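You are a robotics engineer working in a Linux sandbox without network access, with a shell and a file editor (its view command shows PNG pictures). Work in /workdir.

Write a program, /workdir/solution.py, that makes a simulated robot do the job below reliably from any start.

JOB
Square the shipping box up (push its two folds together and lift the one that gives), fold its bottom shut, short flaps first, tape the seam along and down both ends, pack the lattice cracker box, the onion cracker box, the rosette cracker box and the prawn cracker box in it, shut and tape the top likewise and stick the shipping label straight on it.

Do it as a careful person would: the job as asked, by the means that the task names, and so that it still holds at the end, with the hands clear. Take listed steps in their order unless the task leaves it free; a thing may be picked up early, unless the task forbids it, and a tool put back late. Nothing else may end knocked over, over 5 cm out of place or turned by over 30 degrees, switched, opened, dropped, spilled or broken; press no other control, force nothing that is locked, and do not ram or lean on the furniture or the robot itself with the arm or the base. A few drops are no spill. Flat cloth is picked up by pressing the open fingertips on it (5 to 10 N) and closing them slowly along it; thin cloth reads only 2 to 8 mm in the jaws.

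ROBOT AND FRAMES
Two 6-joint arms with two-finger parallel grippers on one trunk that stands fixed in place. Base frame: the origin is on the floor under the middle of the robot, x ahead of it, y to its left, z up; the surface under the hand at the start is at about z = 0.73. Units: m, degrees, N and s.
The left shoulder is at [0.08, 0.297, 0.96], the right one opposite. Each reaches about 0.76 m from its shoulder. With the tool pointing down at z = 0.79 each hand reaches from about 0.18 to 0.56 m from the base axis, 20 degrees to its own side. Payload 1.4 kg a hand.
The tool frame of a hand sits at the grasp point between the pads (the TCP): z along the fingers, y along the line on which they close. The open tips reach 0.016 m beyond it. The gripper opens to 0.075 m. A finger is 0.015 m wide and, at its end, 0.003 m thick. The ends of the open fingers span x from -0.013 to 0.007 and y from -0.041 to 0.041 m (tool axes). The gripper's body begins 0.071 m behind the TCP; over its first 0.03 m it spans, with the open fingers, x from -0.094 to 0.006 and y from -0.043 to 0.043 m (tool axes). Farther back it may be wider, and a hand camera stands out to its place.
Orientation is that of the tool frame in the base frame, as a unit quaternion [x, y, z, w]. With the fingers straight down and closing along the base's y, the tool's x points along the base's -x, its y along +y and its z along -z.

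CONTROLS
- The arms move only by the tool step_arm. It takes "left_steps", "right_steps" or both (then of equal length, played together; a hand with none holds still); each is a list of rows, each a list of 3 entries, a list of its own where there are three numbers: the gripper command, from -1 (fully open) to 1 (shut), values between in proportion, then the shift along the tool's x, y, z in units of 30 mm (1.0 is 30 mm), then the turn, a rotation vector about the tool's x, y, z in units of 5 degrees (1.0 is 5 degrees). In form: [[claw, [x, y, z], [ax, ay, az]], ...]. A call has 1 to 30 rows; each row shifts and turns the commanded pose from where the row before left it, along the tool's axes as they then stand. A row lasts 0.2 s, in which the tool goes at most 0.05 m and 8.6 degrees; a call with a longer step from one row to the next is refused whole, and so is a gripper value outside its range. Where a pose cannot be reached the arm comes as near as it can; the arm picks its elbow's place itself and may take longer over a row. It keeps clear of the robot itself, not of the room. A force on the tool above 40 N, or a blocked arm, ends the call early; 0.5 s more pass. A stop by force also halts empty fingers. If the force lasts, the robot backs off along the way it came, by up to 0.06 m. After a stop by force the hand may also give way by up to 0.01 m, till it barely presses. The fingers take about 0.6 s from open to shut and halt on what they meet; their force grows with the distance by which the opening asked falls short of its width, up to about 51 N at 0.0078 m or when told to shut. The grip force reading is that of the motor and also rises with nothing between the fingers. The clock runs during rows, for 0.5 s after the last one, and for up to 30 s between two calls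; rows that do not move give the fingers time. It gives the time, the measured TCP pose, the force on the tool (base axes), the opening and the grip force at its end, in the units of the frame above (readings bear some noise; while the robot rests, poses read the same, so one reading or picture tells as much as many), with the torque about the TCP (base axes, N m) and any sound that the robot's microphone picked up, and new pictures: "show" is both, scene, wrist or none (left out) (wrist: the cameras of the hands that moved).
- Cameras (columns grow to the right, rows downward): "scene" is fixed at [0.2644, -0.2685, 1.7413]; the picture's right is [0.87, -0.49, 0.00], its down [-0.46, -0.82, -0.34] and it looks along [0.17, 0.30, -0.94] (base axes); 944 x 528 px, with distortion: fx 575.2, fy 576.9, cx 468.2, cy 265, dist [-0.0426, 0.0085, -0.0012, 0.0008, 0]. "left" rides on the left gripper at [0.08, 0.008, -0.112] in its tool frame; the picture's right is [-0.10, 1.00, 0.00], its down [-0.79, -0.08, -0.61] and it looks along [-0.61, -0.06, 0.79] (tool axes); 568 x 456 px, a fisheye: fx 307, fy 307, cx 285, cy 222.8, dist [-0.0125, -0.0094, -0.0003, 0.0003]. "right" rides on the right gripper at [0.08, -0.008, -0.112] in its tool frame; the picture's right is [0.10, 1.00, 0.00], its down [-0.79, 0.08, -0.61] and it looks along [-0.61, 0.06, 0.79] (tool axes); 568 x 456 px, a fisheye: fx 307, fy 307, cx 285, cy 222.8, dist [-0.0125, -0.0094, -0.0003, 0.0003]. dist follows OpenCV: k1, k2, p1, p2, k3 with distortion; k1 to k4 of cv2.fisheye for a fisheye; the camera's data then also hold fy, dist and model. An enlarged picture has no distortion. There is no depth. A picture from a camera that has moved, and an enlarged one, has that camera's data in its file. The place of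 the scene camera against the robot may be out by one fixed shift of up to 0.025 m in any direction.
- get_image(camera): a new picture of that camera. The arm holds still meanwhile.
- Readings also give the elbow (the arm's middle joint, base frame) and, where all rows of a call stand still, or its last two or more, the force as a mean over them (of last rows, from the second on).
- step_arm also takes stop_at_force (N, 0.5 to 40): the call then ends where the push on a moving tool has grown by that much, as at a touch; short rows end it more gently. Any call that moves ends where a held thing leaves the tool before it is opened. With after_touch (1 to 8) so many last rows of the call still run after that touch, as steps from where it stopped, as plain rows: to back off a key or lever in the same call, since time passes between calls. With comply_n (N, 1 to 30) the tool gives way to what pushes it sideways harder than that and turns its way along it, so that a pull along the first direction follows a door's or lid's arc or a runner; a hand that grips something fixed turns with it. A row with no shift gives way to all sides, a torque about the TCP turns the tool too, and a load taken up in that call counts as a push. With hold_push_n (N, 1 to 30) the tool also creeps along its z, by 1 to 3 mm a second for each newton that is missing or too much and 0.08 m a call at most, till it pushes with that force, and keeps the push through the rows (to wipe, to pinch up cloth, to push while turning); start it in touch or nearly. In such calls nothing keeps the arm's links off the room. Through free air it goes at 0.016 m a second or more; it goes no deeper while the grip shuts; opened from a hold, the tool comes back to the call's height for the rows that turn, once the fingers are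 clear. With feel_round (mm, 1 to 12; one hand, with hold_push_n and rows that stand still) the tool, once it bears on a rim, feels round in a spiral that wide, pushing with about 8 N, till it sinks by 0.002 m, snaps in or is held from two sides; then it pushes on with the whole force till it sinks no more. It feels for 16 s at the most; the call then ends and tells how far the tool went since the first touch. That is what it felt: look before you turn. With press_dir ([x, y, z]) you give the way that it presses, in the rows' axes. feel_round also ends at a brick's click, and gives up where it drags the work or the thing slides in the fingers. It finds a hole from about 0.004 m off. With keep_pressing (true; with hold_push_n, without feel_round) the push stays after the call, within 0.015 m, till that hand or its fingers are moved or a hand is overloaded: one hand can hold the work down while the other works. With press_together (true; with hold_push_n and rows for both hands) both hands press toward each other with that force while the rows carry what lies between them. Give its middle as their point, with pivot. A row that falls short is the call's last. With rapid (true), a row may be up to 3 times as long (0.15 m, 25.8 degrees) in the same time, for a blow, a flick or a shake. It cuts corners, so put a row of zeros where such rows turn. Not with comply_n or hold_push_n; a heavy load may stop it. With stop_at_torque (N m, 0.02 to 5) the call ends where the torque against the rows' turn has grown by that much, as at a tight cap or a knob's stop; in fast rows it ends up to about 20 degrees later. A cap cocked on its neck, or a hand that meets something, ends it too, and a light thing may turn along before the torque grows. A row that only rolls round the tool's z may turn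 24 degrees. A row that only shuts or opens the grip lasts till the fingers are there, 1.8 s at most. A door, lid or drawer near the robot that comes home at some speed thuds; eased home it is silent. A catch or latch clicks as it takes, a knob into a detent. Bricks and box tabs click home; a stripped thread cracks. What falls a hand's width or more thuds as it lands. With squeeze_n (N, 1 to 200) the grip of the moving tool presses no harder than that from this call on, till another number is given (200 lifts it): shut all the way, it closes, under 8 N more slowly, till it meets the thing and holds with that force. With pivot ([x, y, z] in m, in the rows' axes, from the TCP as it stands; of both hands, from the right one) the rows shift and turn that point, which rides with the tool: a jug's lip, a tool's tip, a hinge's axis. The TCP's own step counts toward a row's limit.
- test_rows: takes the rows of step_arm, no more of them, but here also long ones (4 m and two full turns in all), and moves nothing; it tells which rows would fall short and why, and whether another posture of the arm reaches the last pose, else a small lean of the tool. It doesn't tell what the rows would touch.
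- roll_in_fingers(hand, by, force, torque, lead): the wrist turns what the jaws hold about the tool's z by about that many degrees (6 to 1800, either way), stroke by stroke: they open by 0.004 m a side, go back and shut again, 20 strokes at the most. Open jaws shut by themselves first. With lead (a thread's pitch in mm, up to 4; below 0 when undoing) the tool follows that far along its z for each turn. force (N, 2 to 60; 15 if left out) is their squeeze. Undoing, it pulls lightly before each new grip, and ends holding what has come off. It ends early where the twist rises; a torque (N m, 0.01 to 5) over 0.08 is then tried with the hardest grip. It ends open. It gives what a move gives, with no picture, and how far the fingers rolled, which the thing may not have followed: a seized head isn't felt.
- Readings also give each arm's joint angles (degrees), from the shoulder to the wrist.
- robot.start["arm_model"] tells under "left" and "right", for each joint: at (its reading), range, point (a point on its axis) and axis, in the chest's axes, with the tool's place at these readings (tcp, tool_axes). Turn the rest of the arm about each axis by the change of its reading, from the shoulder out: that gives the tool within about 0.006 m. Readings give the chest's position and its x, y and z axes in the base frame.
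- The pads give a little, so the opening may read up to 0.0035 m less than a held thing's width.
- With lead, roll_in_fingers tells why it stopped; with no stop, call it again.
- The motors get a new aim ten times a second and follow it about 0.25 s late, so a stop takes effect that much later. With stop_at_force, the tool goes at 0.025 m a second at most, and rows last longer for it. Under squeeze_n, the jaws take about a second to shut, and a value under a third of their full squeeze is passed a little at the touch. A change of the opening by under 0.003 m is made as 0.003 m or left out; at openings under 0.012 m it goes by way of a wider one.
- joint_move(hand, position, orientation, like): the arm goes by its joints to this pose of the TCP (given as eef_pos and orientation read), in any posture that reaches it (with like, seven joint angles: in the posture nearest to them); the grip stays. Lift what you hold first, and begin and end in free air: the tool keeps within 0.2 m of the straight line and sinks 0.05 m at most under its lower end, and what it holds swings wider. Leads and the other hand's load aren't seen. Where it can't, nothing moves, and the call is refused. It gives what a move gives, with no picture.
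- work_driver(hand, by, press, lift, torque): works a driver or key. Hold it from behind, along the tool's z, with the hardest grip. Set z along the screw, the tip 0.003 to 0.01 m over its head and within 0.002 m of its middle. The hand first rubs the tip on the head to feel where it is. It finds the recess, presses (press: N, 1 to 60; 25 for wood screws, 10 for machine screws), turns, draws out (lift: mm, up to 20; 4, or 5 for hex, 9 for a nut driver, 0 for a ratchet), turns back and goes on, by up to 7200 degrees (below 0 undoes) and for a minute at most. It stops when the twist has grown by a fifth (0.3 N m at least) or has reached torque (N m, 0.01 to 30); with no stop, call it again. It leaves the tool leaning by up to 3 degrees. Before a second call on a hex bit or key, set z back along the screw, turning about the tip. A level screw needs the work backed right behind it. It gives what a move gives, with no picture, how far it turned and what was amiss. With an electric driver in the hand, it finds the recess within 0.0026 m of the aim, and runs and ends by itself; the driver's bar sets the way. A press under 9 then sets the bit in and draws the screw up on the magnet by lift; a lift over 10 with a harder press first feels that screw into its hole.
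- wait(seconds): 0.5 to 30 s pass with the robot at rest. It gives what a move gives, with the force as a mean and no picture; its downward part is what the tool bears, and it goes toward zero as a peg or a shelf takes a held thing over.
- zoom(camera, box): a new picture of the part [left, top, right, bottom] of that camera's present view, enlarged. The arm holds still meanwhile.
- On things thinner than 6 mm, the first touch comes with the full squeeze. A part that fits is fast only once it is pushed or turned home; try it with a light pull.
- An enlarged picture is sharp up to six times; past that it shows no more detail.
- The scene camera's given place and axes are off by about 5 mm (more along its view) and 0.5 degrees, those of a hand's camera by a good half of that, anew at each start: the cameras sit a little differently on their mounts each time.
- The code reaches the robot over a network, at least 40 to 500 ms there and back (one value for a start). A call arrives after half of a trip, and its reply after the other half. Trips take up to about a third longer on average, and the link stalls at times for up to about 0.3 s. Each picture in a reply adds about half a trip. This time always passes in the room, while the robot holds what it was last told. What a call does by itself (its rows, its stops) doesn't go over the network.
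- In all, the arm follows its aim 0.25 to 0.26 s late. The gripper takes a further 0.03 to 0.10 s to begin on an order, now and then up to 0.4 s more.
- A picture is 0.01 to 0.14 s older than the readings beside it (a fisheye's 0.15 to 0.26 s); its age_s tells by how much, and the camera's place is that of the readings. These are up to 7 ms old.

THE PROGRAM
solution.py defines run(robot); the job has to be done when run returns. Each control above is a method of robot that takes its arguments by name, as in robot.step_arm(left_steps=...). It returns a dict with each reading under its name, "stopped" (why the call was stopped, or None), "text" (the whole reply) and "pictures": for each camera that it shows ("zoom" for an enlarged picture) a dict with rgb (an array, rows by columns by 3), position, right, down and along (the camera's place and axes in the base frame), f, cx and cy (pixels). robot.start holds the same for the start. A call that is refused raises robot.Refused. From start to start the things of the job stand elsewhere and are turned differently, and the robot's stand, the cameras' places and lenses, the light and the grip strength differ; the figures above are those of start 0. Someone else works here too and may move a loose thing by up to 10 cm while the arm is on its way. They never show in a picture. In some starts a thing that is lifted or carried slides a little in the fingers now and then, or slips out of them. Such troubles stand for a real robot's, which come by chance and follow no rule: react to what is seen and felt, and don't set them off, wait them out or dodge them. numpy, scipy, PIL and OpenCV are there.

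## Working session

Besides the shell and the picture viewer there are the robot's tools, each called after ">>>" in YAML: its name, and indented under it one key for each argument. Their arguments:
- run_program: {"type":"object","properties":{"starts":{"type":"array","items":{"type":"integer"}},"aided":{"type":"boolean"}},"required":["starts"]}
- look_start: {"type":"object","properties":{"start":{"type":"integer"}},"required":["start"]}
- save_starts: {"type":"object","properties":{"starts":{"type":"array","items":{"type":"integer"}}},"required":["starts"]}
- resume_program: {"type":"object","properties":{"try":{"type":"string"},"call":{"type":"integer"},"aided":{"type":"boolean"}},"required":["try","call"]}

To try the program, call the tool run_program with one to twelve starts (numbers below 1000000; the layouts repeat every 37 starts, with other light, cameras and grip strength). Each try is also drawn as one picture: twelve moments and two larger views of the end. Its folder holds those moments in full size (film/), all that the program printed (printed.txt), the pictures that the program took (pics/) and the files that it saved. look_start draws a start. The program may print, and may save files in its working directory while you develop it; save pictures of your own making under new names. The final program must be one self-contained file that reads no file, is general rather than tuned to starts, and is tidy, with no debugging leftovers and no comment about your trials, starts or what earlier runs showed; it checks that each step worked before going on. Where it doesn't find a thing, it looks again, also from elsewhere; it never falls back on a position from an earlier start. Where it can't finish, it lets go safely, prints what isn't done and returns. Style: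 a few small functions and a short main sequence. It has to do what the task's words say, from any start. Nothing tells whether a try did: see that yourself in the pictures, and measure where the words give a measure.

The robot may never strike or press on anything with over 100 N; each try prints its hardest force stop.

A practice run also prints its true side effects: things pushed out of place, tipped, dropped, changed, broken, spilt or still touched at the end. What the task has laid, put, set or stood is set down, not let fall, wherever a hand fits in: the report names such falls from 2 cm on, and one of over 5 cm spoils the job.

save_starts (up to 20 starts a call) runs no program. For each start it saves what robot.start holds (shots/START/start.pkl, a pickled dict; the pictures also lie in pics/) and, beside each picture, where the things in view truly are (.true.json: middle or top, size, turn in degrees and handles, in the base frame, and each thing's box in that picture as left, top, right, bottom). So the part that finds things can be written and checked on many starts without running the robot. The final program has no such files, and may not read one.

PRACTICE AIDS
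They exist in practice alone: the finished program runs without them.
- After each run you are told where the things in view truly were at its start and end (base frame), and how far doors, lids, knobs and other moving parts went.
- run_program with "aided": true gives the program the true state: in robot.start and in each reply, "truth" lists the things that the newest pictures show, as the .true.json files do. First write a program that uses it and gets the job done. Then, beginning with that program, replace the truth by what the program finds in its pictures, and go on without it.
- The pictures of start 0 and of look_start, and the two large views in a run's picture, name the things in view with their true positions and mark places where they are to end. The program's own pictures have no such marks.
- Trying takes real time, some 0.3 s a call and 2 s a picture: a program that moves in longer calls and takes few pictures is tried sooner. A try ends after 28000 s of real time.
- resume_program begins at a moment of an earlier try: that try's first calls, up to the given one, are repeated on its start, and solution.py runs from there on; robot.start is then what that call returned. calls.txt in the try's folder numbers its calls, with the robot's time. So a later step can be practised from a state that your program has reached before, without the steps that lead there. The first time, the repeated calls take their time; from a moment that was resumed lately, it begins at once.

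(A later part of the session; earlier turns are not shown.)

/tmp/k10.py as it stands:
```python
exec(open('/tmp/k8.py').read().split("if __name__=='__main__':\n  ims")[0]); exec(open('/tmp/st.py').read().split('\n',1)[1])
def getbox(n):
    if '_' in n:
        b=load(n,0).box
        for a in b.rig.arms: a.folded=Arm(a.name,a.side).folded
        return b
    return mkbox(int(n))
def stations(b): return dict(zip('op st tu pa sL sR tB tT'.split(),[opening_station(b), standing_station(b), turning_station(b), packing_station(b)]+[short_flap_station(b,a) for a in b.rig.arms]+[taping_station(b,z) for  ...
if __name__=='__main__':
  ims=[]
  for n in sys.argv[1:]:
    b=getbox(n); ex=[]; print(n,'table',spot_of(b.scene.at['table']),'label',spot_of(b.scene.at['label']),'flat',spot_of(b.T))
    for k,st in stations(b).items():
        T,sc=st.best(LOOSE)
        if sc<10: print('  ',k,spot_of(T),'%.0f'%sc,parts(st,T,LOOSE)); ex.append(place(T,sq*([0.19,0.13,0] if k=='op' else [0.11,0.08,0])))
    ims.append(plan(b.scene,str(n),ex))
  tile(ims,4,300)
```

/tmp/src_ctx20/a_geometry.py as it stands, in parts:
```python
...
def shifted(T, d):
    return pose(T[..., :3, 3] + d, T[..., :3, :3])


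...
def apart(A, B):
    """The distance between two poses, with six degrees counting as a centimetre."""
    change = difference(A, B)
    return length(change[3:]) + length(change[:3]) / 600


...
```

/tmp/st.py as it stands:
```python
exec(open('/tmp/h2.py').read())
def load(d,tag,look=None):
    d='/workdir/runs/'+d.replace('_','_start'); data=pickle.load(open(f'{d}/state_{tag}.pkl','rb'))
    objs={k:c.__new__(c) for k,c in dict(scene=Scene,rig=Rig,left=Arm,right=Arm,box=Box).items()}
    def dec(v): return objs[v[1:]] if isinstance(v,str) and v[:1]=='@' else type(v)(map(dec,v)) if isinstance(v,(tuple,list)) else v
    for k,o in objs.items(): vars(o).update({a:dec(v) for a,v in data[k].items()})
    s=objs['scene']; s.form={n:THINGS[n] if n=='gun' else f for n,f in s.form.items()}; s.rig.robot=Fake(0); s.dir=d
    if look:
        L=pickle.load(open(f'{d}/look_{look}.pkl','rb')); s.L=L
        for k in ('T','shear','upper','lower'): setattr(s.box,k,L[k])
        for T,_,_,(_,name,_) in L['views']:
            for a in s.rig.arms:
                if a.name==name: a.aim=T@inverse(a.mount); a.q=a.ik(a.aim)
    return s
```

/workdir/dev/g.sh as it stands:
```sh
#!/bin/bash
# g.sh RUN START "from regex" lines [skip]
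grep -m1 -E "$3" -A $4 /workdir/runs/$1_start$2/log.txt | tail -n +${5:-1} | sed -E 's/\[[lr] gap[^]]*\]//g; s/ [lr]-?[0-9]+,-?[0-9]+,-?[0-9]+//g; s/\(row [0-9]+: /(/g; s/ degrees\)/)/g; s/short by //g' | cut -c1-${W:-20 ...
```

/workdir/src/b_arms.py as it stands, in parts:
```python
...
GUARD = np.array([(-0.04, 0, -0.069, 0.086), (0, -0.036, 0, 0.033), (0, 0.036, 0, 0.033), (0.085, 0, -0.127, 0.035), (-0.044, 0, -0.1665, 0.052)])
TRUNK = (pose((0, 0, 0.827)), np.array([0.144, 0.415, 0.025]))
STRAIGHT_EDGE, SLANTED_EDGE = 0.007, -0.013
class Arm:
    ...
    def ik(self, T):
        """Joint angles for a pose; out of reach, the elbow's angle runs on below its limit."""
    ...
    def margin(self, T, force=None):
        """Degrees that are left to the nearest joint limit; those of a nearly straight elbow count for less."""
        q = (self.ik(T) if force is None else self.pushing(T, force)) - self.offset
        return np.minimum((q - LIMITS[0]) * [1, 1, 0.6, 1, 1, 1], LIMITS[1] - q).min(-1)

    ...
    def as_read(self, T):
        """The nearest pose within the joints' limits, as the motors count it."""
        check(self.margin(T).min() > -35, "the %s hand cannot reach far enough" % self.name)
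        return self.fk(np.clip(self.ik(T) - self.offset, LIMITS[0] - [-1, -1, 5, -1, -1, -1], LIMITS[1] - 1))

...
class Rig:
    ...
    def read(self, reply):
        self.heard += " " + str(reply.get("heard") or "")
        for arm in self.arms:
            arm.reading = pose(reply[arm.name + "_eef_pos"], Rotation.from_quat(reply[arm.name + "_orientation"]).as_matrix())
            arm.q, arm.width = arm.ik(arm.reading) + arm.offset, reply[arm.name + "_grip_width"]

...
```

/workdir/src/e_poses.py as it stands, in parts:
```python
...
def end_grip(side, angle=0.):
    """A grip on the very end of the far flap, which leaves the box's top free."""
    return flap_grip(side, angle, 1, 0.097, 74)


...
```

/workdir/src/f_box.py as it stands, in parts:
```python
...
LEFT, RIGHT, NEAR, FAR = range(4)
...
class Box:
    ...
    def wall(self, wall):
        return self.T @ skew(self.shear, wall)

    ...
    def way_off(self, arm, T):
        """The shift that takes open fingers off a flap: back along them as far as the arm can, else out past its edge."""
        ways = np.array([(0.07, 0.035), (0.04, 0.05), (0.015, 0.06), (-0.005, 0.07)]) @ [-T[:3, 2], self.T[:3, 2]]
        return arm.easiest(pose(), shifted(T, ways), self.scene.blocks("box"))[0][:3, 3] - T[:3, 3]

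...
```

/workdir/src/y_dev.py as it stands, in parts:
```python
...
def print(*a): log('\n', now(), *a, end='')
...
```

```bash
cd /workdir; sed -i 's/np.array(\[0.144, 0.415, 0.025\])/np.array([0.144, 0.43, 0.025])/' src/b_arms.py; W=420 dev/g.sh 122 34 "^== 3" 22; echo; W=260 dev/g.sh 122 9 "^== 4" 16
```

```text
== 3 fold_short_flaps #201 t=392
 #205 take (0.455,-0.104,-21) mv2 31[-0,-2,-0,-1] 88 T29[0,-0,0,-1] e11,-1,-0/-1  spot (0.428,-0.124,-99) 11
 #217 fold_shor (0.375,-0.186,-100) mv3 30[-1,-3,-1,-1] 71 T29[-0,-0,-0,-1] e11,-1,-3/-1 
 #229 square (0.415,-0.163,-100) mv10 63[-2,-1,2,-3] 82 T62[-0,1,-1,-1] e10,-2,-2/-1 
 #240 look (0.430,-0.128,-99) mv1 87[-1,30,2,-2] 91/31 T86[-0,33,-1,-1] e9,-3,-2/-0 
 #252 look (0.426,-0.141,-100) mv13 86[-2,94,1,-2] 85/87/77/81 T84[-0,156,-2,-1] e10,-5,-0/-1 
 #256 take (0.426,-0.141,-100) mv1 86[-3,88,-1,-2] 87 T84[-0,155,-2,-1] e11,-6,-0/-1 
 #272 look (0.425,-0.158,-99) mv11 92[18,95,-4,-4] 76/58 T92[17,94,-1,-2] e10,-4,-0/-1 
 #282 look (0.428,-0.147,-101) mv3 89[95,95,-4,-2] 84/63/77/79 T88[96,94,-1,-2] e11,-2,-0/-1 
 #286 Trouble: the left hand did not get to where it was sent fold_short_flaps take transit
== 53 recover #286 t=521
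 #295 locate (0.429,-0.149,-99) mv2 88[94,94,1,-4] 81/33/29/61/63/14/13/24/10/10/5/14/14 T88[95,94,-1,-] e10,-3,-0/-1 
 #298 locate (0.429,-0.149,-100) mv0 88[94,94,1,-4] 80/59/62/69/68/80/72/70/60/60/78 T88[95,94,-1,-] e10,-2,-0/-1 
== 4 fold_long_flaps #298 t=535 spot (0.464,-0.124,-40) 20
 #302 Trouble: the left hand did not get to where it was sent fold_long_flaps fold_near_flap take
== 54 recover #302 t=562
 #311 locate (0.428,-0.149,-99) mv1 88[94,93,1,-5] 83/41/29/66/65/15/17/22/10/15/14/19/14 T88[95,94,-1,-] e10,-3,-0/-0 
 #314 locate (0.429,-0.149,-99) mv0 88[94,94,1,-5] 81/64/65/74/75/81/71/75/61/65/78 T88[95,94,-1,-] e10,-3,-0/-1 
== 104 fold_long_flaps #314 t=576 spot (0.464,-0.124,-40) 20
 #318 Trouble: the left hand did not get to where it was sent fold_long_flaps fold_near_flap take
== 154 recover #318 t=603
 #327 locate (0.428,-0.149,-99) mv1 88[94,94,2,-5] 82/17/23/54/62/13/8/18/19/9/21/26/12 T88[95,94,-1,-] e9,-2,-0/-1 
 #330 locate (0.428,-0.149,-99) mv1 88[94,94,1,-4] 82/64/66/74/72/83/72/72/61/63/80 T88[95,94,-1,-] e10,-3,-0/-1 

== 4 fold_long_flaps #256 t=369 spot (0.464,-0.112,-40) 15
 #264 fold_near (0.441,-0.124,-44) mv8 89[95,89,-2,58] 82 T88[91,89,-1,60] e6,11,-0/1 
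 #297 fold_near (0.490,-0.052,-23) mv87 88[96,89,92,34] 11/8/68/69 T88[91,88,8,34] e3,10,0/2 
 #312 fold_long (0.493,-0.051,-23) mv3 87[90,90,43,92] 52/52/51/46 T88[91,90,1,90] e5,10,0/1 
 #312 Trouble: the long flaps are not held down fold_long_flaps check
== 54 recover #312 t=430
 #321 locate (0.493,-0.051,-23) mv0 87[90,90,43,92] 15/25/21/30/25/12/20/21/16/6/13/10/10 T88[91,90,1,52] e36,-1,-0/-1 FAILED
 #321 Trouble: the box is not where it should be recover locate look
== 154 recover #321 t=446
 #330 locate (0.493,-0.051,-23) mv0 87[90,90,43,92] 14/24/19/27/35/7/20/19/23/8/23/10/11 T88[91,90,1,52] e36,-1,-0/-1 FAILED
 #330 Trouble: the box is not where it should be recover locate look
== 254 recover #330 t=463
 #339 locate (0.493,-0.051,-23) mv0 87[90,90,43,92] 15/22/19/24/34/13/20/15/24/7/22/15/13 T88[91,90,1,52] e36,-1,-0/-1 FAILED
 #339 Trouble: the box is not where it should be recover locate look
== 99 UNDONE #339
```

```bash
cd /workdir; grep -A1 "^ #282 look" runs/122_start34/log.txt | cut -c1-1200; sed -n 283,288p runs/122_start34/calls.txt; cat dev/g.sh; cat > /tmp/g3.py <<'E'
exec(open('/tmp/st.py').read())
s=load('122_34',4); l=s.rig.left; b=s.box
g=b.wall(1)@end_grip(1,b.upper[FAR]); away=b.way_off(l,g); G=shifted(g,away)
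print(l.ik(g).round(),l.margin(g),l.ik(G).round(),l.margin(G),l.offset,l.q)
s=load('122_34',54); print(s.rig.left.q, s.rig.left.reading[:3,3],G[:3,3], apart(s.rig.left.reading,s.rig.left.as_read(G)))
E
python3 /tmp/g3.py
```

```text
 #282 look (0.428,-0.147,-101) mv3 89[95,95,-4,-2] 84/63/77/79 T88[96,94,-1,-2] e11,-2,-0/-1 l0,-3,-0 r2,1,-0 
 #286 Trouble: the left hand did not get to where it was sent fold_short_flaps take transit
283 509.9 s step_arm
284 513.0 s step_arm
285 514.9 s joint_move
286 520.9 s step_arm
287 522.2 s step_arm
288 524.7 s step_arm
#!/bin/bash
# g.sh RUN START "from regex" lines [skip]
grep -m1 -E "$3" -A $4 /workdir/runs/$1_start$2/log.txt | tail -n +${5:-1} | sed -E 's/\[[lr] gap[^]]*\]//g; s/ [lr]-?[0-9]+,-?[0-9]+,-?[0-9]+//g; s/\(row [0-9]+: /(/g; s/ degrees\)/)/g; s/short by //g' | cut -c1-${W:-200}
[ 24.  62.  35.  44.  21. -44.] 4.130816186053626 [ 23.  65.   1.  65.  20. -48.] -15.981021624800462 [ 0.317  0.228 -0.702 -2.707  0.663 -0.118] [ -2.173 -14.709 121.254  60.404  49.506 -69.17 ]
[ 22.214  47.863  35.933  48.371  20.492 -46.651] [ 0.51  -0.038  1.087] [ 0.532 -0.056  1.036] 0.14114532421491086
```

```bash
cd /workdir; cat /tmp/v3.py; python3 /tmp/v3.py 122_9:264 122_9:297; W=400 dev/g.sh 122 9 "^== 3" 14
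```

```text
exec(open('/tmp/h2.py').read())
ims=[]
for a in sys.argv[1:]:
    d,n=a.split(':'); d='/workdir/runs/'+d.replace('_','_start'); L=pickle.load(open(f'{d}/look_{n}.pkl','rb')); vs=undump(d,L['views'])
    ims+=[v.picture['rgb'][36:492,200:768] if 'scene' in v.file else v.picture['rgb'] for v in vs]+[np.zeros((456,568,3),np.uint8)]*(3-len(vs))
tile(ims,3,520)
== 3 fold_short_flaps #136 t=229
 #140 take (0.419,-0.132,-50) mv1 37[3,-4,-3,5] 88 T37[0,-1,0,0] e6,14,-0/1  spot (0.392,-0.100,-99) 15
 #152 fold_shor (0.346,-0.160,-100) mv5 36[2,-7,-4,2] 73 T37[0,-1,-1,0] e9,7,-4/1 
 #164 square (0.374,-0.136,-100) mv7 63[-0,-2,-6,-0] 80 T62[0,0,-2,0] e8,8,-3/1 
 #176 look (0.386,-0.104,-99) mv4 88[-0,28,-2,-0] 86/24 T87[0,36,-2,0] e4,9,-2/1 
 #189 look (0.381,-0.120,-101) mv21 87[-1,93,-1,-2] 66/62/55/49 T86[0,146,-5,-1] e7,8,-3/1 
 #192 take (0.378,-0.120,-102) mv3 87[-2,90,-2,-3] 62 T86[0,146,-5,-1] e4,9,-3/0 
 #208 look (0.376,-0.134,-101) mv11 92[14,90,0,-3] 75/46 T92[16,88,-1,-2] e6,7,-3/1 
 #218 look (0.382,-0.128,-101) mv7 89[17,90,0,-3] 59/53/75/63 T88[20,88,-1,-1] e6,9,-3/1 
 #228 look (0.382,-0.131,-101) mv2 91[30,90,1,-3] 76/33 T90[33,88,-1,-1] e6,7,-3/1 
 #237 look (0.383,-0.126,-102) mv4 89[92,90,-0,-3] 75/67/70/72 T88[95,88,-1,-2] e6,9,-3/1 
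 #241 take (0.384,-0.128,-102) mv2 89[94,90,-0,-3] 69 T88[95,88,-1,-2] e7,7,-3/1 
 #256 fold_shor (0.379,-0.121,-104) mv9 89[95,88,-0,58] 73 T89[91,88,-1,59] e7,8,-1/1 
== 4 fold_long_flaps #256 t=369 spot (0.464,-0.112,-40) 15
 #264 fold_near (0.441,-0.124,-44) mv8 89[95,89,-2,58] 82 T88[91,89,-1,60] e6,11,-0/1 
```

View /workdir/pics/a.png

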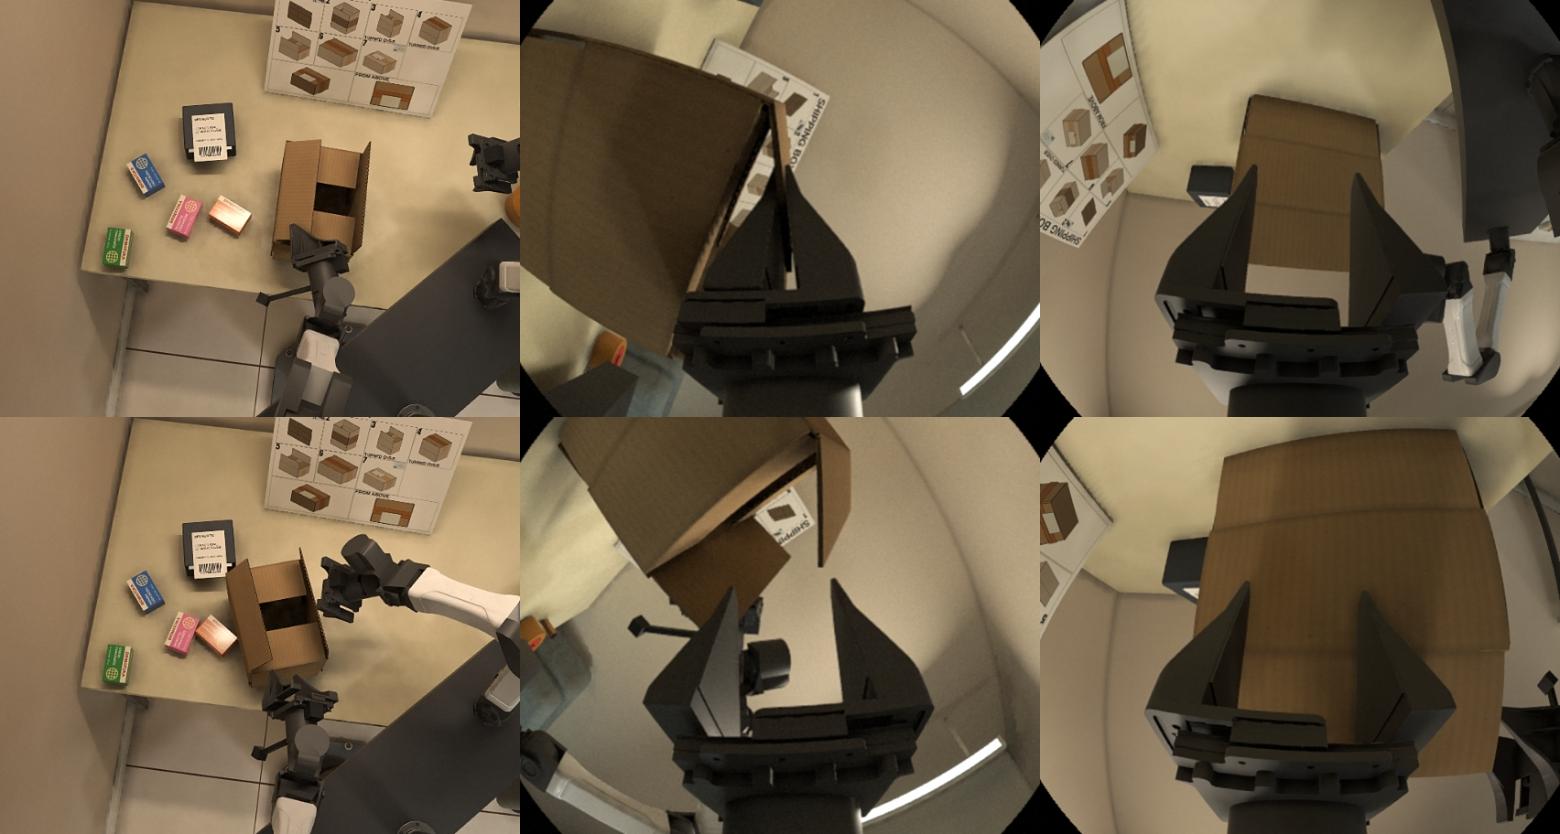

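```bash
cd /workdir; W=300 dev/g.sh 122 28 "^== 7" 16; echo;  W=300 dev/g.sh 122 36 "^== 5" 14; cat /tmp/t6.py
```

```text
== 7 pack #523 t=808
 #523 take l lat 8 lat 3,-1/-0; w75 False
 #528 take l oni -1 oni 2,-2/-0; w56 True
 #537 put oni (0.625,0.150,-60) oni 3,-1/-0;
 #545 take l oni 5 oni 3,-3/-0; w55 True
 #556 stow (0.443,-0.089,-67) mv1 88[2,2,6,3] 76 T88[1,1,7,-0] e3,-2,4/-1 
 #565 take l ros -3 ros -1,-2/-1; ros -1,-1/0; w74 False
 #577 take l ros -3 ros 5,-4/1; STOP 584 in row 1 (left hand): the force on the tool passed its limit a  ros False; ros False; ros 4,-3/-0; w75 False
 #599 take l ros -2 ros -0,-5/0; STOP 609 in row 4 (left hand): the arm was blocked (hand on something o  STOP 612 in row 4 (left hand): the arm was blocked (hand on something o  ros 1,-3/-1; w75 False
 #616 take l ros -4 ros 0,-6/-1; ros 2,-6/-1; w75 False
 #629 take l lat 8 lat 3,-1/-0; w54 True
 #638 put lat (0.675,0.200,150) lat 4,-2/-0;
 #646 take l lat 8 lat 3,-3/-0; w54 True
 #657 stow (0.443,-0.089,-67) mv0 88[2,2,6,3] 5/45 T88[-1,-1,6,1] e23,63,-28/-1 FAILED
 #657 Trouble: the box is not where it should be pack stow look
== 57 recover #657 t=1066 SHORT 658 l (arm is stretched; 0.015 m and 1.0)
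 #660 put lat (0.677,0.203,150) lat 1,2/0;

== 52 recover #232 t=475
 #241 locate (0.388,-0.049,-131) mv2 25[3,-4,-1,0] 86/8/11/11/8/44/86/10/8/43/45/18/2 T24[0,-0,0,0] e-11,-1,2/-0 
== 102 stand_up #241 t=488 spot (0.416,-0.064,-70) 15 SHORT 243 l (arm would meet robot's body; 0.006 m and 3.0)
 #246 stand_up (0.386,-0.048,-131) mv2 25[3,-4,-1,1] 83 T24[0,-0,0,0] e-13,-1,2/-0  SHORT 247 l (arm would meet robot's body; 0.005 m and 1.0) SHORT 248 l (arm would meet robot's body; 0.011 m and 1.0) SHORT 249 l (arm would meet robot's body; 0.012 m and 1.0) SHORT 250 l (arm would meet robot's bod
 #263 stand_up (0.417,-0.072,-71) mv8 41[1,0,-1,1] 76 T39[0,-0,0,1] e-11,-0,-0/-1 
== 3 fold_short_flaps #263 t=533
 #267 take (0.415,-0.073,-72) mv2 41[0,2,-0,-1] 88 T39[0,-0,0,1] e-12,-1,-0/-2  spot (0.380,-0.016,-99) 14
 #279 fold_shor (0.335,-0.074,-102) mv8 41[-1,1,0,-1] 74 T39[0,-0,-1,1] e-12,-0,-2/-1 
 #291 square (0.362,-0.057,-102) mv9 64[-1,3,1,2] 65 T62[0,1,-0,1] e-10,-4,-0/-1 
 #301 look (0.376,-0.023,-99) mv2 87[-1,30,1,0] 87/34 T86[0,31,-0,0] e-13,-1,-0/0 
 #312 look (0.372,-0.028,-100) mv7 84[1,151,-0,-1] 83/88/70/70 T83[0,159,-0,-1] e-13,-1,-0/1 
 #316 take (0.373,-0.027,-100) mv2 84[2,91,-0,-2] 80 T83[0,159,-1,-1] e-13,0,-0/1 
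 #332 look (0.370,-0.044,-100) mv9 92[17,93,-1,-3] 78/45 T92[16,97,-0,-2] e-12,-1,-0/0 
 #340 look (0.374,-0.034,-102) mv3 88[96,95,-2,-2] 79/59/69/73 T88[98,97,-0,-2] e-12,0,-0/0 
 #343 take (0.376,-0.036,-102) mv2 89[96,93,-2,-1] 76 T88[97,97,-0,-2] e-11,-1,-0/-1 
exec(open('/tmp/h2.py').read())
STRIP=np.array([[(0.1942,0.0058,0),(0.0252,-0.0452,0),0.024*Z]])
old=THINGS['gun']; new=(model((old[0][0][:6],'red'),(STRIP,'roll'),*[(f[None],c) for f,c in list(zip(*old[0]))[6:]]),)+old[1:]
LAST=[]; _F=Fit.__init__
def _i(s,*a,**k): _F(s,*a,**k); LAST.append(s)
Fit.__init__=_i
for d in sys.argv[1:]:
    d='/workdir/runs/'+d.replace('_','_start')
    fs=sorted(glob.glob(d+'/find_*.pkl'),key=lambda f:int(f.split('_')[-1][:-4])); G=[(f,g) for f in fs for g in [pickle.load(open(f,'rb'))] if g['name']=='gun'][:4]
    for f,g in G:
        s=Scene(Rig(Fake(0))); s.at=g['at']; views=undump(d,g['views']); out=''
        for form in (old,new):
            LAST.clear(); spots=s.everywhere('gun') if g['spots'] is None else g['spots'].astype(float)
            s.candidates('gun',form,views,spots)
            out+=' | '+' '.join('%.2f h%d+%d s%.1f e%s'%(F.share,F.hits[:6].sum(),F.hits[6]*(form is new),F.covariance[2,2]**.5,'?' if g['true'] is None else '%.0f/%.0f'%(1000*length((F.x-g['true'])[:2]),wrapped((F.x-g['true'])[2]))) for F in sorted(LAST,key=lambda F:-F.share)[:2])
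        print(d[-8:],os.path.basename(f)[5:-4],len(views),len(spots),out)
```

```bash
cd /workdir; sed -n 1,332p src/c_vision.py
```

```text
# ---------------------------------------------------------------- seeing
# A model is an array of faces, each (middle, half side, half side), and the colour that each face has.

def ramp(v, zero, one):
    return np.clip((v - zero) / (one - zero), 0, 1)


COLOURS = dict(  # of a = ln(red / green), b = ln(green / blue) and v = ln(brightness), each less the table's
    card=lambda a, b, v: ramp(a + 0.5 * b, 0.1, 0.2) * ramp(b, -0.02, 0.06),
    table=lambda a, b, v: ramp(abs(a), 0.12, 0.08) * ramp(b - a, -0.035, -0.01) * ramp(b, 0.25, 0.15) * ramp(v, -0.9, -0.6),
    beyond=lambda a, b, v: 1 - COLOURS["table"](a, b, v),
    paper=lambda a, b, v: ramp(b - a, -0.04, -0.07) * ramp(abs(a + 0.035), 0.085, 0.05) * ramp(v, -0.8, -0.6),
    label=lambda a, b, v: COLOURS["paper"](a, b, v) * ramp(v, -0.55, -0.35),
    feeder=lambda a, b, v: np.maximum(COLOURS["dark"](a, b, v), COLOURS["paper"](a, b, 0) * ramp(v, -0.35, -0.55)),
    band=lambda a, b, v: ramp(b - a, -0.03, -0.07) * ramp(abs(a - 0.11), 0.24, 0.17) * ramp(abs(b), 0.16, 0.09) * ramp(v, -1, -0.7),
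    lattice=lambda a, b, v: ramp(a, 0.28, 0.42) * ramp(b - 0.3 * a, 0, 0.1),
    onion=lambda a, b, v: ramp(b - a, 0.15, 0.35) * ramp(a, -0.04, -0.14),
    rosette=lambda a, b, v: ramp(a - b, 0.25, 0.45) * ramp(b + 0.25 * a, 0, -0.07),
    prawn=lambda a, b, v: ramp(-a - b, 0.32, 0.52) * ramp(b, -0.1, -0.25),
    red=lambda a, b, v: ramp(a - np.maximum(1.5 * b, -2 * b), 0.2, 0.4),
    roll=lambda a, b, v: ramp(a + b, 0.35, 0.55) * ramp(b - 0.5 * a, 0, 0.1),
    dark=lambda a, b, v: ramp(v, -0.7, -1) * ramp(np.hypot(a, b), 0.3, 0.22))


def camera_pose(picture):
    u, _, v = np.linalg.svd(np.array([picture["right"], picture["down"], picture["along"]]).T)
    return pose(picture["position"], u @ v)


class View:
    """A picture, its camera's pose, how uncertain that is, and which pixels the robot leaves free."""

    def __init__(self, picture, T, spread, tone=0.):
        self.picture, self.T, self.spread = picture, T, np.repeat(spread, 3)
        logs = np.log(cv2.GaussianBlur(picture["rgb"].astype(np.float32), (0, 0), 1.1) + 4)
        self.tones = np.stack([logs[..., 0] - logs[..., 1], logs[..., 1] - logs[..., 2], logs.mean(-1)], -1) - np.float32(tone)
        self.size = np.array(logs.shape[1::-1])
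        self.free = np.ones(logs.shape[:2], np.float32)

    def pixels(self, P):
        """Where points, given in the camera's frame, show in the picture."""
        p = self.picture
        k = p.get("dist", np.zeros(5))
        if p.get("model") == "fisheye":
            r = length(P[:, :2]) + 1e-12
            t = np.minimum(np.arctan2(r, P[:, 2]), 1.5)
            xy = P[:, :2] * (t * np.polyval(np.r_[k[::-1], 1], t * t) / r)[:, None]
        else:
            xy = np.clip(P[:, :2] / np.maximum(P[:, 2:], 1e-3), -1.6, 1.6)
            r = (xy * xy).sum(1, keepdims=True)
            xy = xy * (1 + k[0] * r + k[1] * r * r + 2 * xy @ [[k[3]], [k[2]]]) + r * [k[3], k[2]]
        return xy * [p["f"], p.get("fy", p["f"])] + [p["cx"], p["cy"]]

    def hide(self, points):
        P = place(inverse(self.T), points)
        P = P[P[:, 2] > 0.1 * length(P)]
        if len(P) > 2:
            cv2.fillConvexPoly(self.free, cv2.convexHull(self.pixels(P).astype(np.int32)), 0)

    def without(self, blocks):
        """A copy in which these blocks count as hidden."""
        view = copy.copy(self)
        view.free = self.free.copy()
        for T, half in blocks:
            view.hide(place(T, grid(*[np.linspace(-1, 1, 4)] * 3) * half))
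        return view

    def covered(self, blocks, colour, point):
        """The area, as far off as the point, on which blocks cover this colour, less that on which they cover others."""
        inside = (self.free - self.without(blocks).free) * self.usable([colour])
        return (inside * (2 * self.colour(colour) - 1)).sum() * (length(point - self.T[:3, 3]) / self.picture["f"]) ** 2

    def shows(self, P):
        """The share of the points that fall on free pixels."""
        uv = self.pixels(place(inverse(self.T), P))
        u, v = uv[((uv > 0) & (uv < self.size)).all(1)].astype(int).T
        return self.free[v, u].sum() / len(P)

    def hide_arm(self, arm, own):
        """Marks what an arm covers; of the camera's own arm, the gripper and the rim of the lens."""
        centres, radii = arm.spheres()
        parts = [range(18), (18, 19, 22, 23), (20, 21), (24, 25, 26), range(26, 31)] * (not own) + [range(31, len(radii))]
        ball = unit(grid(*[(-1, 1e-3, 1)] * 3))
        for part in map(list, parts):
            self.hide((centres[part, None] + (radii[part, None, None] + 0.012 * (not own)) * ball).reshape(-1, 3))
        if own:
            gap = arm.width / 2
            hulls = [[(x, side * y, z) for back, z, thick in ((-0.015, 0.018, 0.006), (-0.055, -0.025, 0.014), (-0.094, -0.07, 0.03))
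                      for x in (0.009, back) for y in (gap - 0.003, gap + thick)] for side in (1, -1)]
            for P in map(np.array, hulls + [grid((0.008, -0.094), (-0.05, 0.05), (-0.069, -0.11))]):
                self.hide(place(self.T @ inverse(arm.mount), ((2 * P[:, None] + P) / 3).reshape(-1, 3)))
            v, u = np.indices(self.free.shape)
            self.free *= np.hypot(u - self.picture["cx"], v - self.picture["cy"]) < 295

    def colour(self, name):
        return COLOURS[name](*np.moveaxis(self.tones, -1, 0)).astype(np.float32)

    def usable(self, colours):
        """Dark pixels count as hidden by the robot unless something dark is sought."""
        return self.free if "feeder" in colours else self.free * (1 - self.colour("dark"))

    def layers(self, colours):
        return [self.colour(name) for name in colours] + [self.tones[..., 2].copy(), self.usable(colours)]


def moved(T, faces):
    out = faces @ T[:3, :3].T
    out[:, 0] += T[:3, 3]
    return out


def first_hit(faces, rays):
    """For each ray from the origin, the face that it meets first, or -1."""
    k = np.linalg.inv(faces.transpose(0, 2, 1) + 1e-9 * EYE) @ rays.T
    inside = (np.abs(k[:, 1:]) < k[:, :1]).all(1)
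    return np.where(inside.any(0), np.where(inside, k[:, 0], 0).argmax(0), -1)


def border(faces, step):
    """Points round each face: its number, the weights of its three rows, and the row that runs along there."""
    rows = []
    for (k, face), i, side in itertools.product(enumerate(faces), (1, 2), (-1, 1)):
        n = int(np.clip(2 * length(face[i]) / step, 2, 24))
        along = np.c_[(np.arange(n) + 0.5) / n * 2 - 1, np.full(n, side)]
        rows.append(np.c_[np.full(n, k), np.ones(n), np.roll(along, i - 1, 1), np.full(n, i)])
    rows = np.vstack(rows)
    return rows[:, 0].astype(int), rows[:, 1:4], rows[:, 4].astype(int)


class Edges:
    """The borders of a model that one view shows, and how their pixels move with the model's parameters."""

    def __init__(self, view, shapes, step, colour, spacing):
        faces = shapes[0]
        k, weights, row = border(faces, spacing)
        P, along = np.einsum("ni,nij->nj", weights, faces[k]), unit(faces[k, row])
        inward = unit(np.cross(P, along))
        inward *= 0.0015 * np.sign(((faces[k, 0] - P) * inward).sum(1, keepdims=True))
        uv = view.pixels(P)
        seen = (first_hit(faces, P + inward) == k) & (P[:, 2] > 0.02) & ((uv > 2) & (uv < view.size - 3)).all(1)
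        k, weights, P, along, inward, uv = (v[seen] for v in (k, weights, P, along, inward, uv))
        behind = first_hit(faces, P - inward)
        self.view, self.uv, self.face, self.colour = view, uv, k, colour[k]
        self.outline = (behind < 0) | (colour[behind] != colour[k])
        normal = unit((view.pixels(P + 1e-3 * along) - uv)[:, ::-1] * [1, -1] + 1e-12)
        across = ((view.pixels(P + inward) - uv) * normal).sum(1)
        self.normal, self.scale = normal * np.sign(across)[:, None], np.abs(across) / 0.0015 + 1
        self.motion = np.stack([(view.pixels(np.einsum("ni,nij->nj", weights, s[k])) - uv) / step for s in shapes[1:]], -1)
        self.slope = np.einsum("ni,nip->np", self.normal, self.motion)

    def strength(self, uv, layers, gap):
        """How much the pixels uv look like these borders."""
        def sample(p):
            p = np.clip(p, 0, self.view.size - 1).astype(np.float32)
            values = np.array([cv2.remap(layer, p, None, cv2.INTER_LINEAR) for layer in layers])
            return np.take_along_axis(values, self.colour[None, None], 0)[0], values[-2], values[-1]

        (inside, light, free), (outside, shade, free_too) = sample(uv + gap * self.normal), sample(uv - gap * self.normal)
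        crease = 0.4 * inside * np.minimum(np.abs(light - shade) / 0.15, 1)
        return np.minimum(free, free_too) * np.where(self.outline, inside - outside, crease)


class Fit:
    """Fits shape(x), an array of faces, to views, starting at most reach off.

    Leaves x, the nudges of the cameras, the covariance of both, how many points of the outline were found,
    and their share of those that should have been.
    """

    def __init__(self, shape, colours, guess, spread, views, reach=0.02, spacing=0.012):
        self.shape, self.views, self.spacing, self.n = shape, views, spacing, len(guess)
        names = sorted(set(colours))
        self.colour = np.array([names.index(name) for name in colours])
        self.guess = np.r_[guess, np.zeros(6 * len(views))]
        self.spread = np.concatenate([spread] + [view.spread for view in views])
        self.state, self.information = np.zeros(len(self.guess)), np.eye(len(self.guess))
        self.layers = {view: view.layers(names) for view in views}
        while reach > 0.002:
            self.scatter(reach)
            reach *= 0.55
        for window in (0.005, 0.004, 0.003, 0.002):
            self.polish(window)
        values = self.guess + self.state * self.spread
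        self.x, self.nudges = values[:self.n], values[self.n:].reshape(-1, 6)
        self.covariance = np.linalg.inv(self.information) * np.outer(self.spread, self.spread)

    def edges(self):
        values = self.guess + self.spread * (self.state + 1e-3 * np.eye(len(self.state) + 1, len(self.state), -1))
        shapes = [self.shape(v[:self.n]) for v in values[:self.n + 1]]
        found = []
        for i, view in enumerate(self.views):
            own = self.n + 6 * i + np.arange(6)
            eyes = [inverse(nudged(view.T, values[j, own])) for j in np.r_[0, own + 1]]
            edge = Edges(view, [moved(eyes[0], s) for s in shapes] + [moved(eye, shapes[0]) for eye in eyes[1:]],
                         1e-3, self.colour, self.spacing)
            columns = np.eye(len(self.state))[np.r_[np.arange(self.n), own]]
            edge.motion, edge.slope = edge.motion @ columns, edge.slope @ columns
            found += [edge] * (len(edge.uv) > 3)
        return found

    def scatter(self, reach):
        """Tries random changes of about this size on blurred pictures and keeps the best."""
        edges = self.edges()
        if not edges:
            return
        slope = np.vstack([e.slope / e.scale[:, None] for e in edges])
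        stiffness, modes = np.linalg.eigh(slope.T @ slope / len(slope) * 4 / reach ** 2)
        modes = modes / np.sqrt(1 + np.abs(stiffness)) * (stiffness > 0.05)
        gaps = [max(1.2, 0.3 * reach * np.median(e.scale)) for e in edges]
        blurred = [[cv2.GaussianBlur(m, (0, 0), 0.7 * gap) for m in self.layers[e.view]] for e, gap in zip(edges, gaps)]
        best = np.zeros(len(self.state))
        for size in (1, 0.6, 0.35):
            tries = best + size * RANDOM.normal(size=(300, len(best))) @ modes.T * (np.arange(300) > 0)[:, None]
            score = sum(e.strength(e.uv + np.moveaxis(e.motion @ tries.T, -1, 0), layers, gap).sum(1)
                        for e, layers, gap in zip(edges, blurred, gaps))
            best = tries[np.argsort(0.004 * len(slope) * ((self.state + tries) ** 2).sum(1) - score)[:8]].mean(0)
        self.state += best

    def polish(self, window):
        """Pulls each border point to the strongest edge beside it, by weighted least squares."""
        self.information, pull = np.eye(len(self.state)), -self.state
        self.hits, self.sought = np.zeros((2, len(self.colour)))
        for e in self.edges():
            offsets = np.linspace(-1, 1, 25)[:, None] * np.maximum(window * e.scale, 2)
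            strength = e.strength(e.uv + offsets[..., None] * e.normal, self.layers[e.view], 1.5)
            peak = np.maximum(strength - 0.7 * strength.max(0), 0) + 1e-9
            offset, noise = (peak * offsets).sum(0) / peak.sum(0), 0.7 + 0.001 * e.scale
            weight = np.maximum(strength.max(0), 0) / (1 + (offset / noise / 1.5) ** 2) / noise ** 2 / 3
            self.information += e.slope.T @ (weight[:, None] * e.slope)
            pull = pull + e.slope.T @ (weight * offset)
            u, v = np.clip(e.uv + np.array([[[-3]], [[3]]]) * e.normal, 0, e.view.size - 1).astype(int).T
            counts = e.outline & (self.layers[e.view][-1][v, u].min(1) > 0.5)
            np.add.at(self.sought, e.face, counts)
            np.add.at(self.hits, e.face, counts & (strength.max(0) > 0.3))
        self.state += np.linalg.solve(self.information, pull)
        self.share = self.hits.sum() / (self.sought.sum() + 5)


def search(views, model, z, spots, penalty=0.4, samples=150):
    """Yields spots at which the model's colours, seen from above, match the views, the best first."""
    faces, colours = model
    area, eye, cell, corner = length(np.cross(faces[:, 1], faces[:, 2])), np.array([-0.1, 0.01, 2]), 0.004, np.array([-0.3, -1.2])
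    k = RANDOM.choice(len(faces), 3000, p=area / area.sum())
    P = np.einsum("ni,nij->nj", np.c_[np.ones(len(k)), RANDOM.uniform(-1, 1, (len(k), 2))], faces[k])
    top = np.flatnonzero(first_hit(moved(pose(-eye), faces), P - eye) == k)[:samples]
    groups, maps = [(colours[face], round(height / 0.03)) for face, height in zip(k[top], P[top, 2])], []
    cells = grid(np.arange(1.5, 400, 4), np.arange(1.5, 500, 4), [0]) * cell + [*corner, z]
    for group in sorted(set(groups)):
        Q, match = P[top][[g == group for g in groups]], 0
        for view in views:
            uv = view.pixels(place(inverse(view.T), cells + Q[:, 2].mean() * Z)).astype(np.float32).reshape(100, 125, 2)
            evidence = ((1 + penalty) * view.colour(group[0]) - penalty) * view.usable(colours)
            match = match + cv2.remap(evidence, cv2.resize(uv, (500, 400)), None, cv2.INTER_LINEAR)
        maps.append((Q[:, :2], cv2.GaussianBlur(np.clip(match, -penalty, 1), (0, 0), 1.0)))

    def score(spots):
        total = 0
        for Q, match in maps:
            ij = np.round((spin(2, spots[:, 2])[:, :2, :2] @ Q.T + (spots[:, :2] - corner)[..., None]) / cell).astype(int)
            total = total + match[np.clip(ij[:, 0], 0, 399), np.clip(ij[:, 1], 0, 499)].sum(1)
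        return total

    scores = np.concatenate([score(part) for part in np.array_split(spots, 20)])
    while scores.max() > -samples:
        spot = spots[scores.argmax()]
        scores[(length(spots[:, :2] - spot[:2]) < 0.05) & (abs(wrapped(spots[:, 2] - spot[2])) < 40)] = -samples
        near = spot + grid(*[np.linspace(-1, 1, 7)] * 3) * [0.015, 0.015, 12]
        yield near[score(near).argmax()]


# ---------------------------------------------------------------- the things' shapes

def brick(half, centre=(0, 0, 0)):
    H = np.diag(half)
    return np.array([[s * H[i] + centre, H[i - 1], H[i - 2]] for i in range(3) for s in (1, -1)])


def sheet(x, y, half_x, half_y, z=0.):
    return np.array([[(x, y, z), half_x * X, half_y * Y]])


def disc(centre, radius):
    return np.array([[centre + 1e-8 * a * Z, radius * toward(a), 0.176 * radius * toward(a + 90)] for a in range(0, 180, 20)])


def model(*parts):
    return np.vstack([faces for faces, _ in parts]), [colour for faces, colour in parts for _ in faces]


def carton(shear=90, upper=(0, 0, 0, 0), lower=(0, 0, 0, 0)):
    """The box's faces: for the left, right, near and far wall in turn, the wall, its upper and its lower flap."""
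    across, faces = toward(shear), []
    walls = ((-0.111 * X, -across, 0.081, 0.047), (0.111 * X, across, 0.081, 0.047),
             (-0.081 * across, X, 0.111, 0.051), (0.081 * across, -X, 0.111, 0.051))
    for (middle, run, half, hinge), *angles in zip(walls, upper, lower):
        faces.append([middle, half * run, hinge * Z])
        for end, (along, inward, _) in zip((Z, -Z), toward(angles)):
            out = 0.04 * (along * end + inward * np.cross(Z, run))
            faces.append([middle + hinge * end + out, (half - 0.003) * run, out])
    return np.array(faces)


def cracker_model(colour):
    return model((np.delete(brick((0.0425, 0.027, 0.019)), 4, 0), colour), (sheet(0, -0.0065, 0.0425, 0.0205, 0.019), colour),
                 (sheet(0, 0.0205, 0.0425, 0.0065, 0.019), "band"))


def rim(x, y):
    return np.vstack([sheet(s * x, 0, 0.03, y) for s in (1, -1)] + [sheet(0, s * y, x, 0.03) for s in (1, -1)])


CRACKERS = ("lattice", "onion", "rosette", "prawn")
HUB, ROLLER = np.array([0.1245, 0.026, 0]), np.array([0.229, -0.034, 0])
DRUM = np.array([[HUB + 0.051 * toward(a), 0.0137 * toward(a + 90), 0.025 * Z] for a in range(0, 360, 30)])
TAPE = np.array([[(0.194, 0.006, 0), (0.025, -0.045, 0), 0.024 * Z]])
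LEAF = 0.149 * spin(1, 27)[:, 2]
LYING, HALF_TURN = pose(R=spin(0, 90)), pose(R=spin(2, 180))
GUN_OUTLINE = np.vstack([grid((-0.06, 0, 0.06), [0], [0]), HUB + 0.055 * toward(np.arange(0, 360, 45)), ROLLER + [0.015, 0, 0]])
CRACKER_OUTLINE = grid((-0.043, 0, 0.043), (-0.027, 0.027), [0])
TABLE_TOP = np.array([0.362, 0.603, 1])
TABLE_RIM = model((rim(0.33, 0.57), "table"), (rim(0.39, 0.63), "beyond"))
THINGS = dict(  # model, height of its frame, and the middle and half sizes of the room that it takes
    table=(model((sheet(0, 0, 0.362, 0.603), "table")), TABLE, (0, 0, -0.02), (0.36, 0.6, 0.02)),
    leaflet=(model(([[LEAF, 0.21 * Y, LEAF]], "paper")), TABLE, (0.1, 0, 0.13), (0.105, 0.215, 0.14)),
    flat=(model((moved(LYING, carton(2)), "card")), 0.7365, (0, 0, 0), (0.192, 0.13, 0.006)),
    label=(model((sheet(0, 0, 0.057, 0.038), "label"), (brick((0.055, 0.06, 0.037), (0.03, 0, -0.038)), "feeder")),
           0.805, (0.015, 0, -0.037), (0.073, 0.061, 0.038)),
    gun=(model((brick((0.064, 0.01, 0.0135), 0.002 * Z), "red"), (TAPE, "roll"), (disc(HUB + 0.026 * Z, 0.035), "red"),
               (disc(HUB + 0.025 * Z, 0.051), "roll"), (DRUM, "roll")), 0.759, (0.09, 0.012, 0), (0.156, 0.066, 0.03)),
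    **{name: (cracker_model(name), 0.749, (0, 0, 0), (0.0425, 0.027, 0.019)) for name in CRACKERS})
FALLEN = {name: [(model((brick(half), name)), TABLE + half[2], (0, 0, 0), half)
                 for half in ((0.0425, 0.027, 0.019), (0.0425, 0.019, 0.027), (0.019, 0.027, 0.0425))] for name in CRACKERS}
```

```bash
cd /workdir; cat /tmp/k12.py; python3 /tmp/k12.py 122_28:0 122_28:7 122_28:57 122_6:0 122_31:0 122_36:0; W=420 dev/g.sh 122 36 "^== 5 " 8; python3 /tmp/t6.py 122_36 2>&1 | tail -3 | cut -c1-250
```

```text
exec(open('/tmp/k10.py').read().split("if __name__=='__main__':\n  ims")[0])
ims=[]
for a in sys.argv[1:]:
    d,t=a.split(':'); b=load(d,t).box; ex=[place(b.T@inverse(LYING),sq*[0.19,0.13,0]) if b.shear<12 else place(b.T,sq*[0.11,0.08,0])]
    ims.append(plan(b.scene,a,ex)); print(a,' '.join('%s %.0f'%(n[:3],readiness(b.scene,n)[1]) for n in LOOSE if n in b.scene.at))
tile(ims,4,360)
122_28:0 gun -15 lat 8 oni 7 ros -24 pra -15
122_28:7 gun 8 lat 8 oni -2 ros -10 pra -15
122_28:57 gun 8 ros -13 pra -15
122_6:0 gun 7 lat 8 oni 7 ros 5 pra -3
122_31:0 gun -16 lat 7 oni 8 ros 8 pra 5
122_36:0 gun -19 lat 8 oni 4 ros 7 pra -5
== 5 tape_seam #412 t=755
 #412 take r gun 8 gun False; gun False; gun False; gun False;
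 #427 Trouble: the gun was not found tape_seam take_gun take
== 55 recover #427 t=806
 #436 locate (0.371,-0.007,-30) mv16 87[90,90,85,86] 62/13/4/6/35/10/12/22/10/5/14/17/8 T88[90,-,53,53] e-12,-2,-0/1 
 #439 locate (0.369,-0.005,-30) mv2 88[91,90,53,53] 64/35/37/46/47/47/59/58/86/86/64 T88[90,-,53,53] e-14,0,-0/0 
== 104 fold_long_flaps #439 t=827 spot (0.380,-0.016,-28) 15
 #443 take (0.369,-0.005,-30) mv1 87[90,86,54,53] 87 T88[90,96,53,53] e-14,-0,-0/1 
 #455 fold_near (0.371,-0.031,-32) mv4 87[88,86,51,54] 85 T88[90,96,51,54] e-15,0,-0/0 
_start36 57_9 1 125  | 0.81 h0+0 s1.5 e1/-4 | 0.75 h0+0 s1.4 e29/-18
_start36 57_10 1 12000  | 0.82 h0+0 s1.4 e33/11 0.80 h0+0 s1.6 e64/-34 | 0.81 h0+0 s1.5 e7/-1 0.80 h0+0 s1.4 e33/10
_start36 64_11 3 101840  | 0.68 h0+0 s1.1 e94/39 0.51 h0+0 s1.5 e212/-117 | 0.70 h0+0 s1.4 e28/-17 0.68 h0+22 s1.1 e92/38
```

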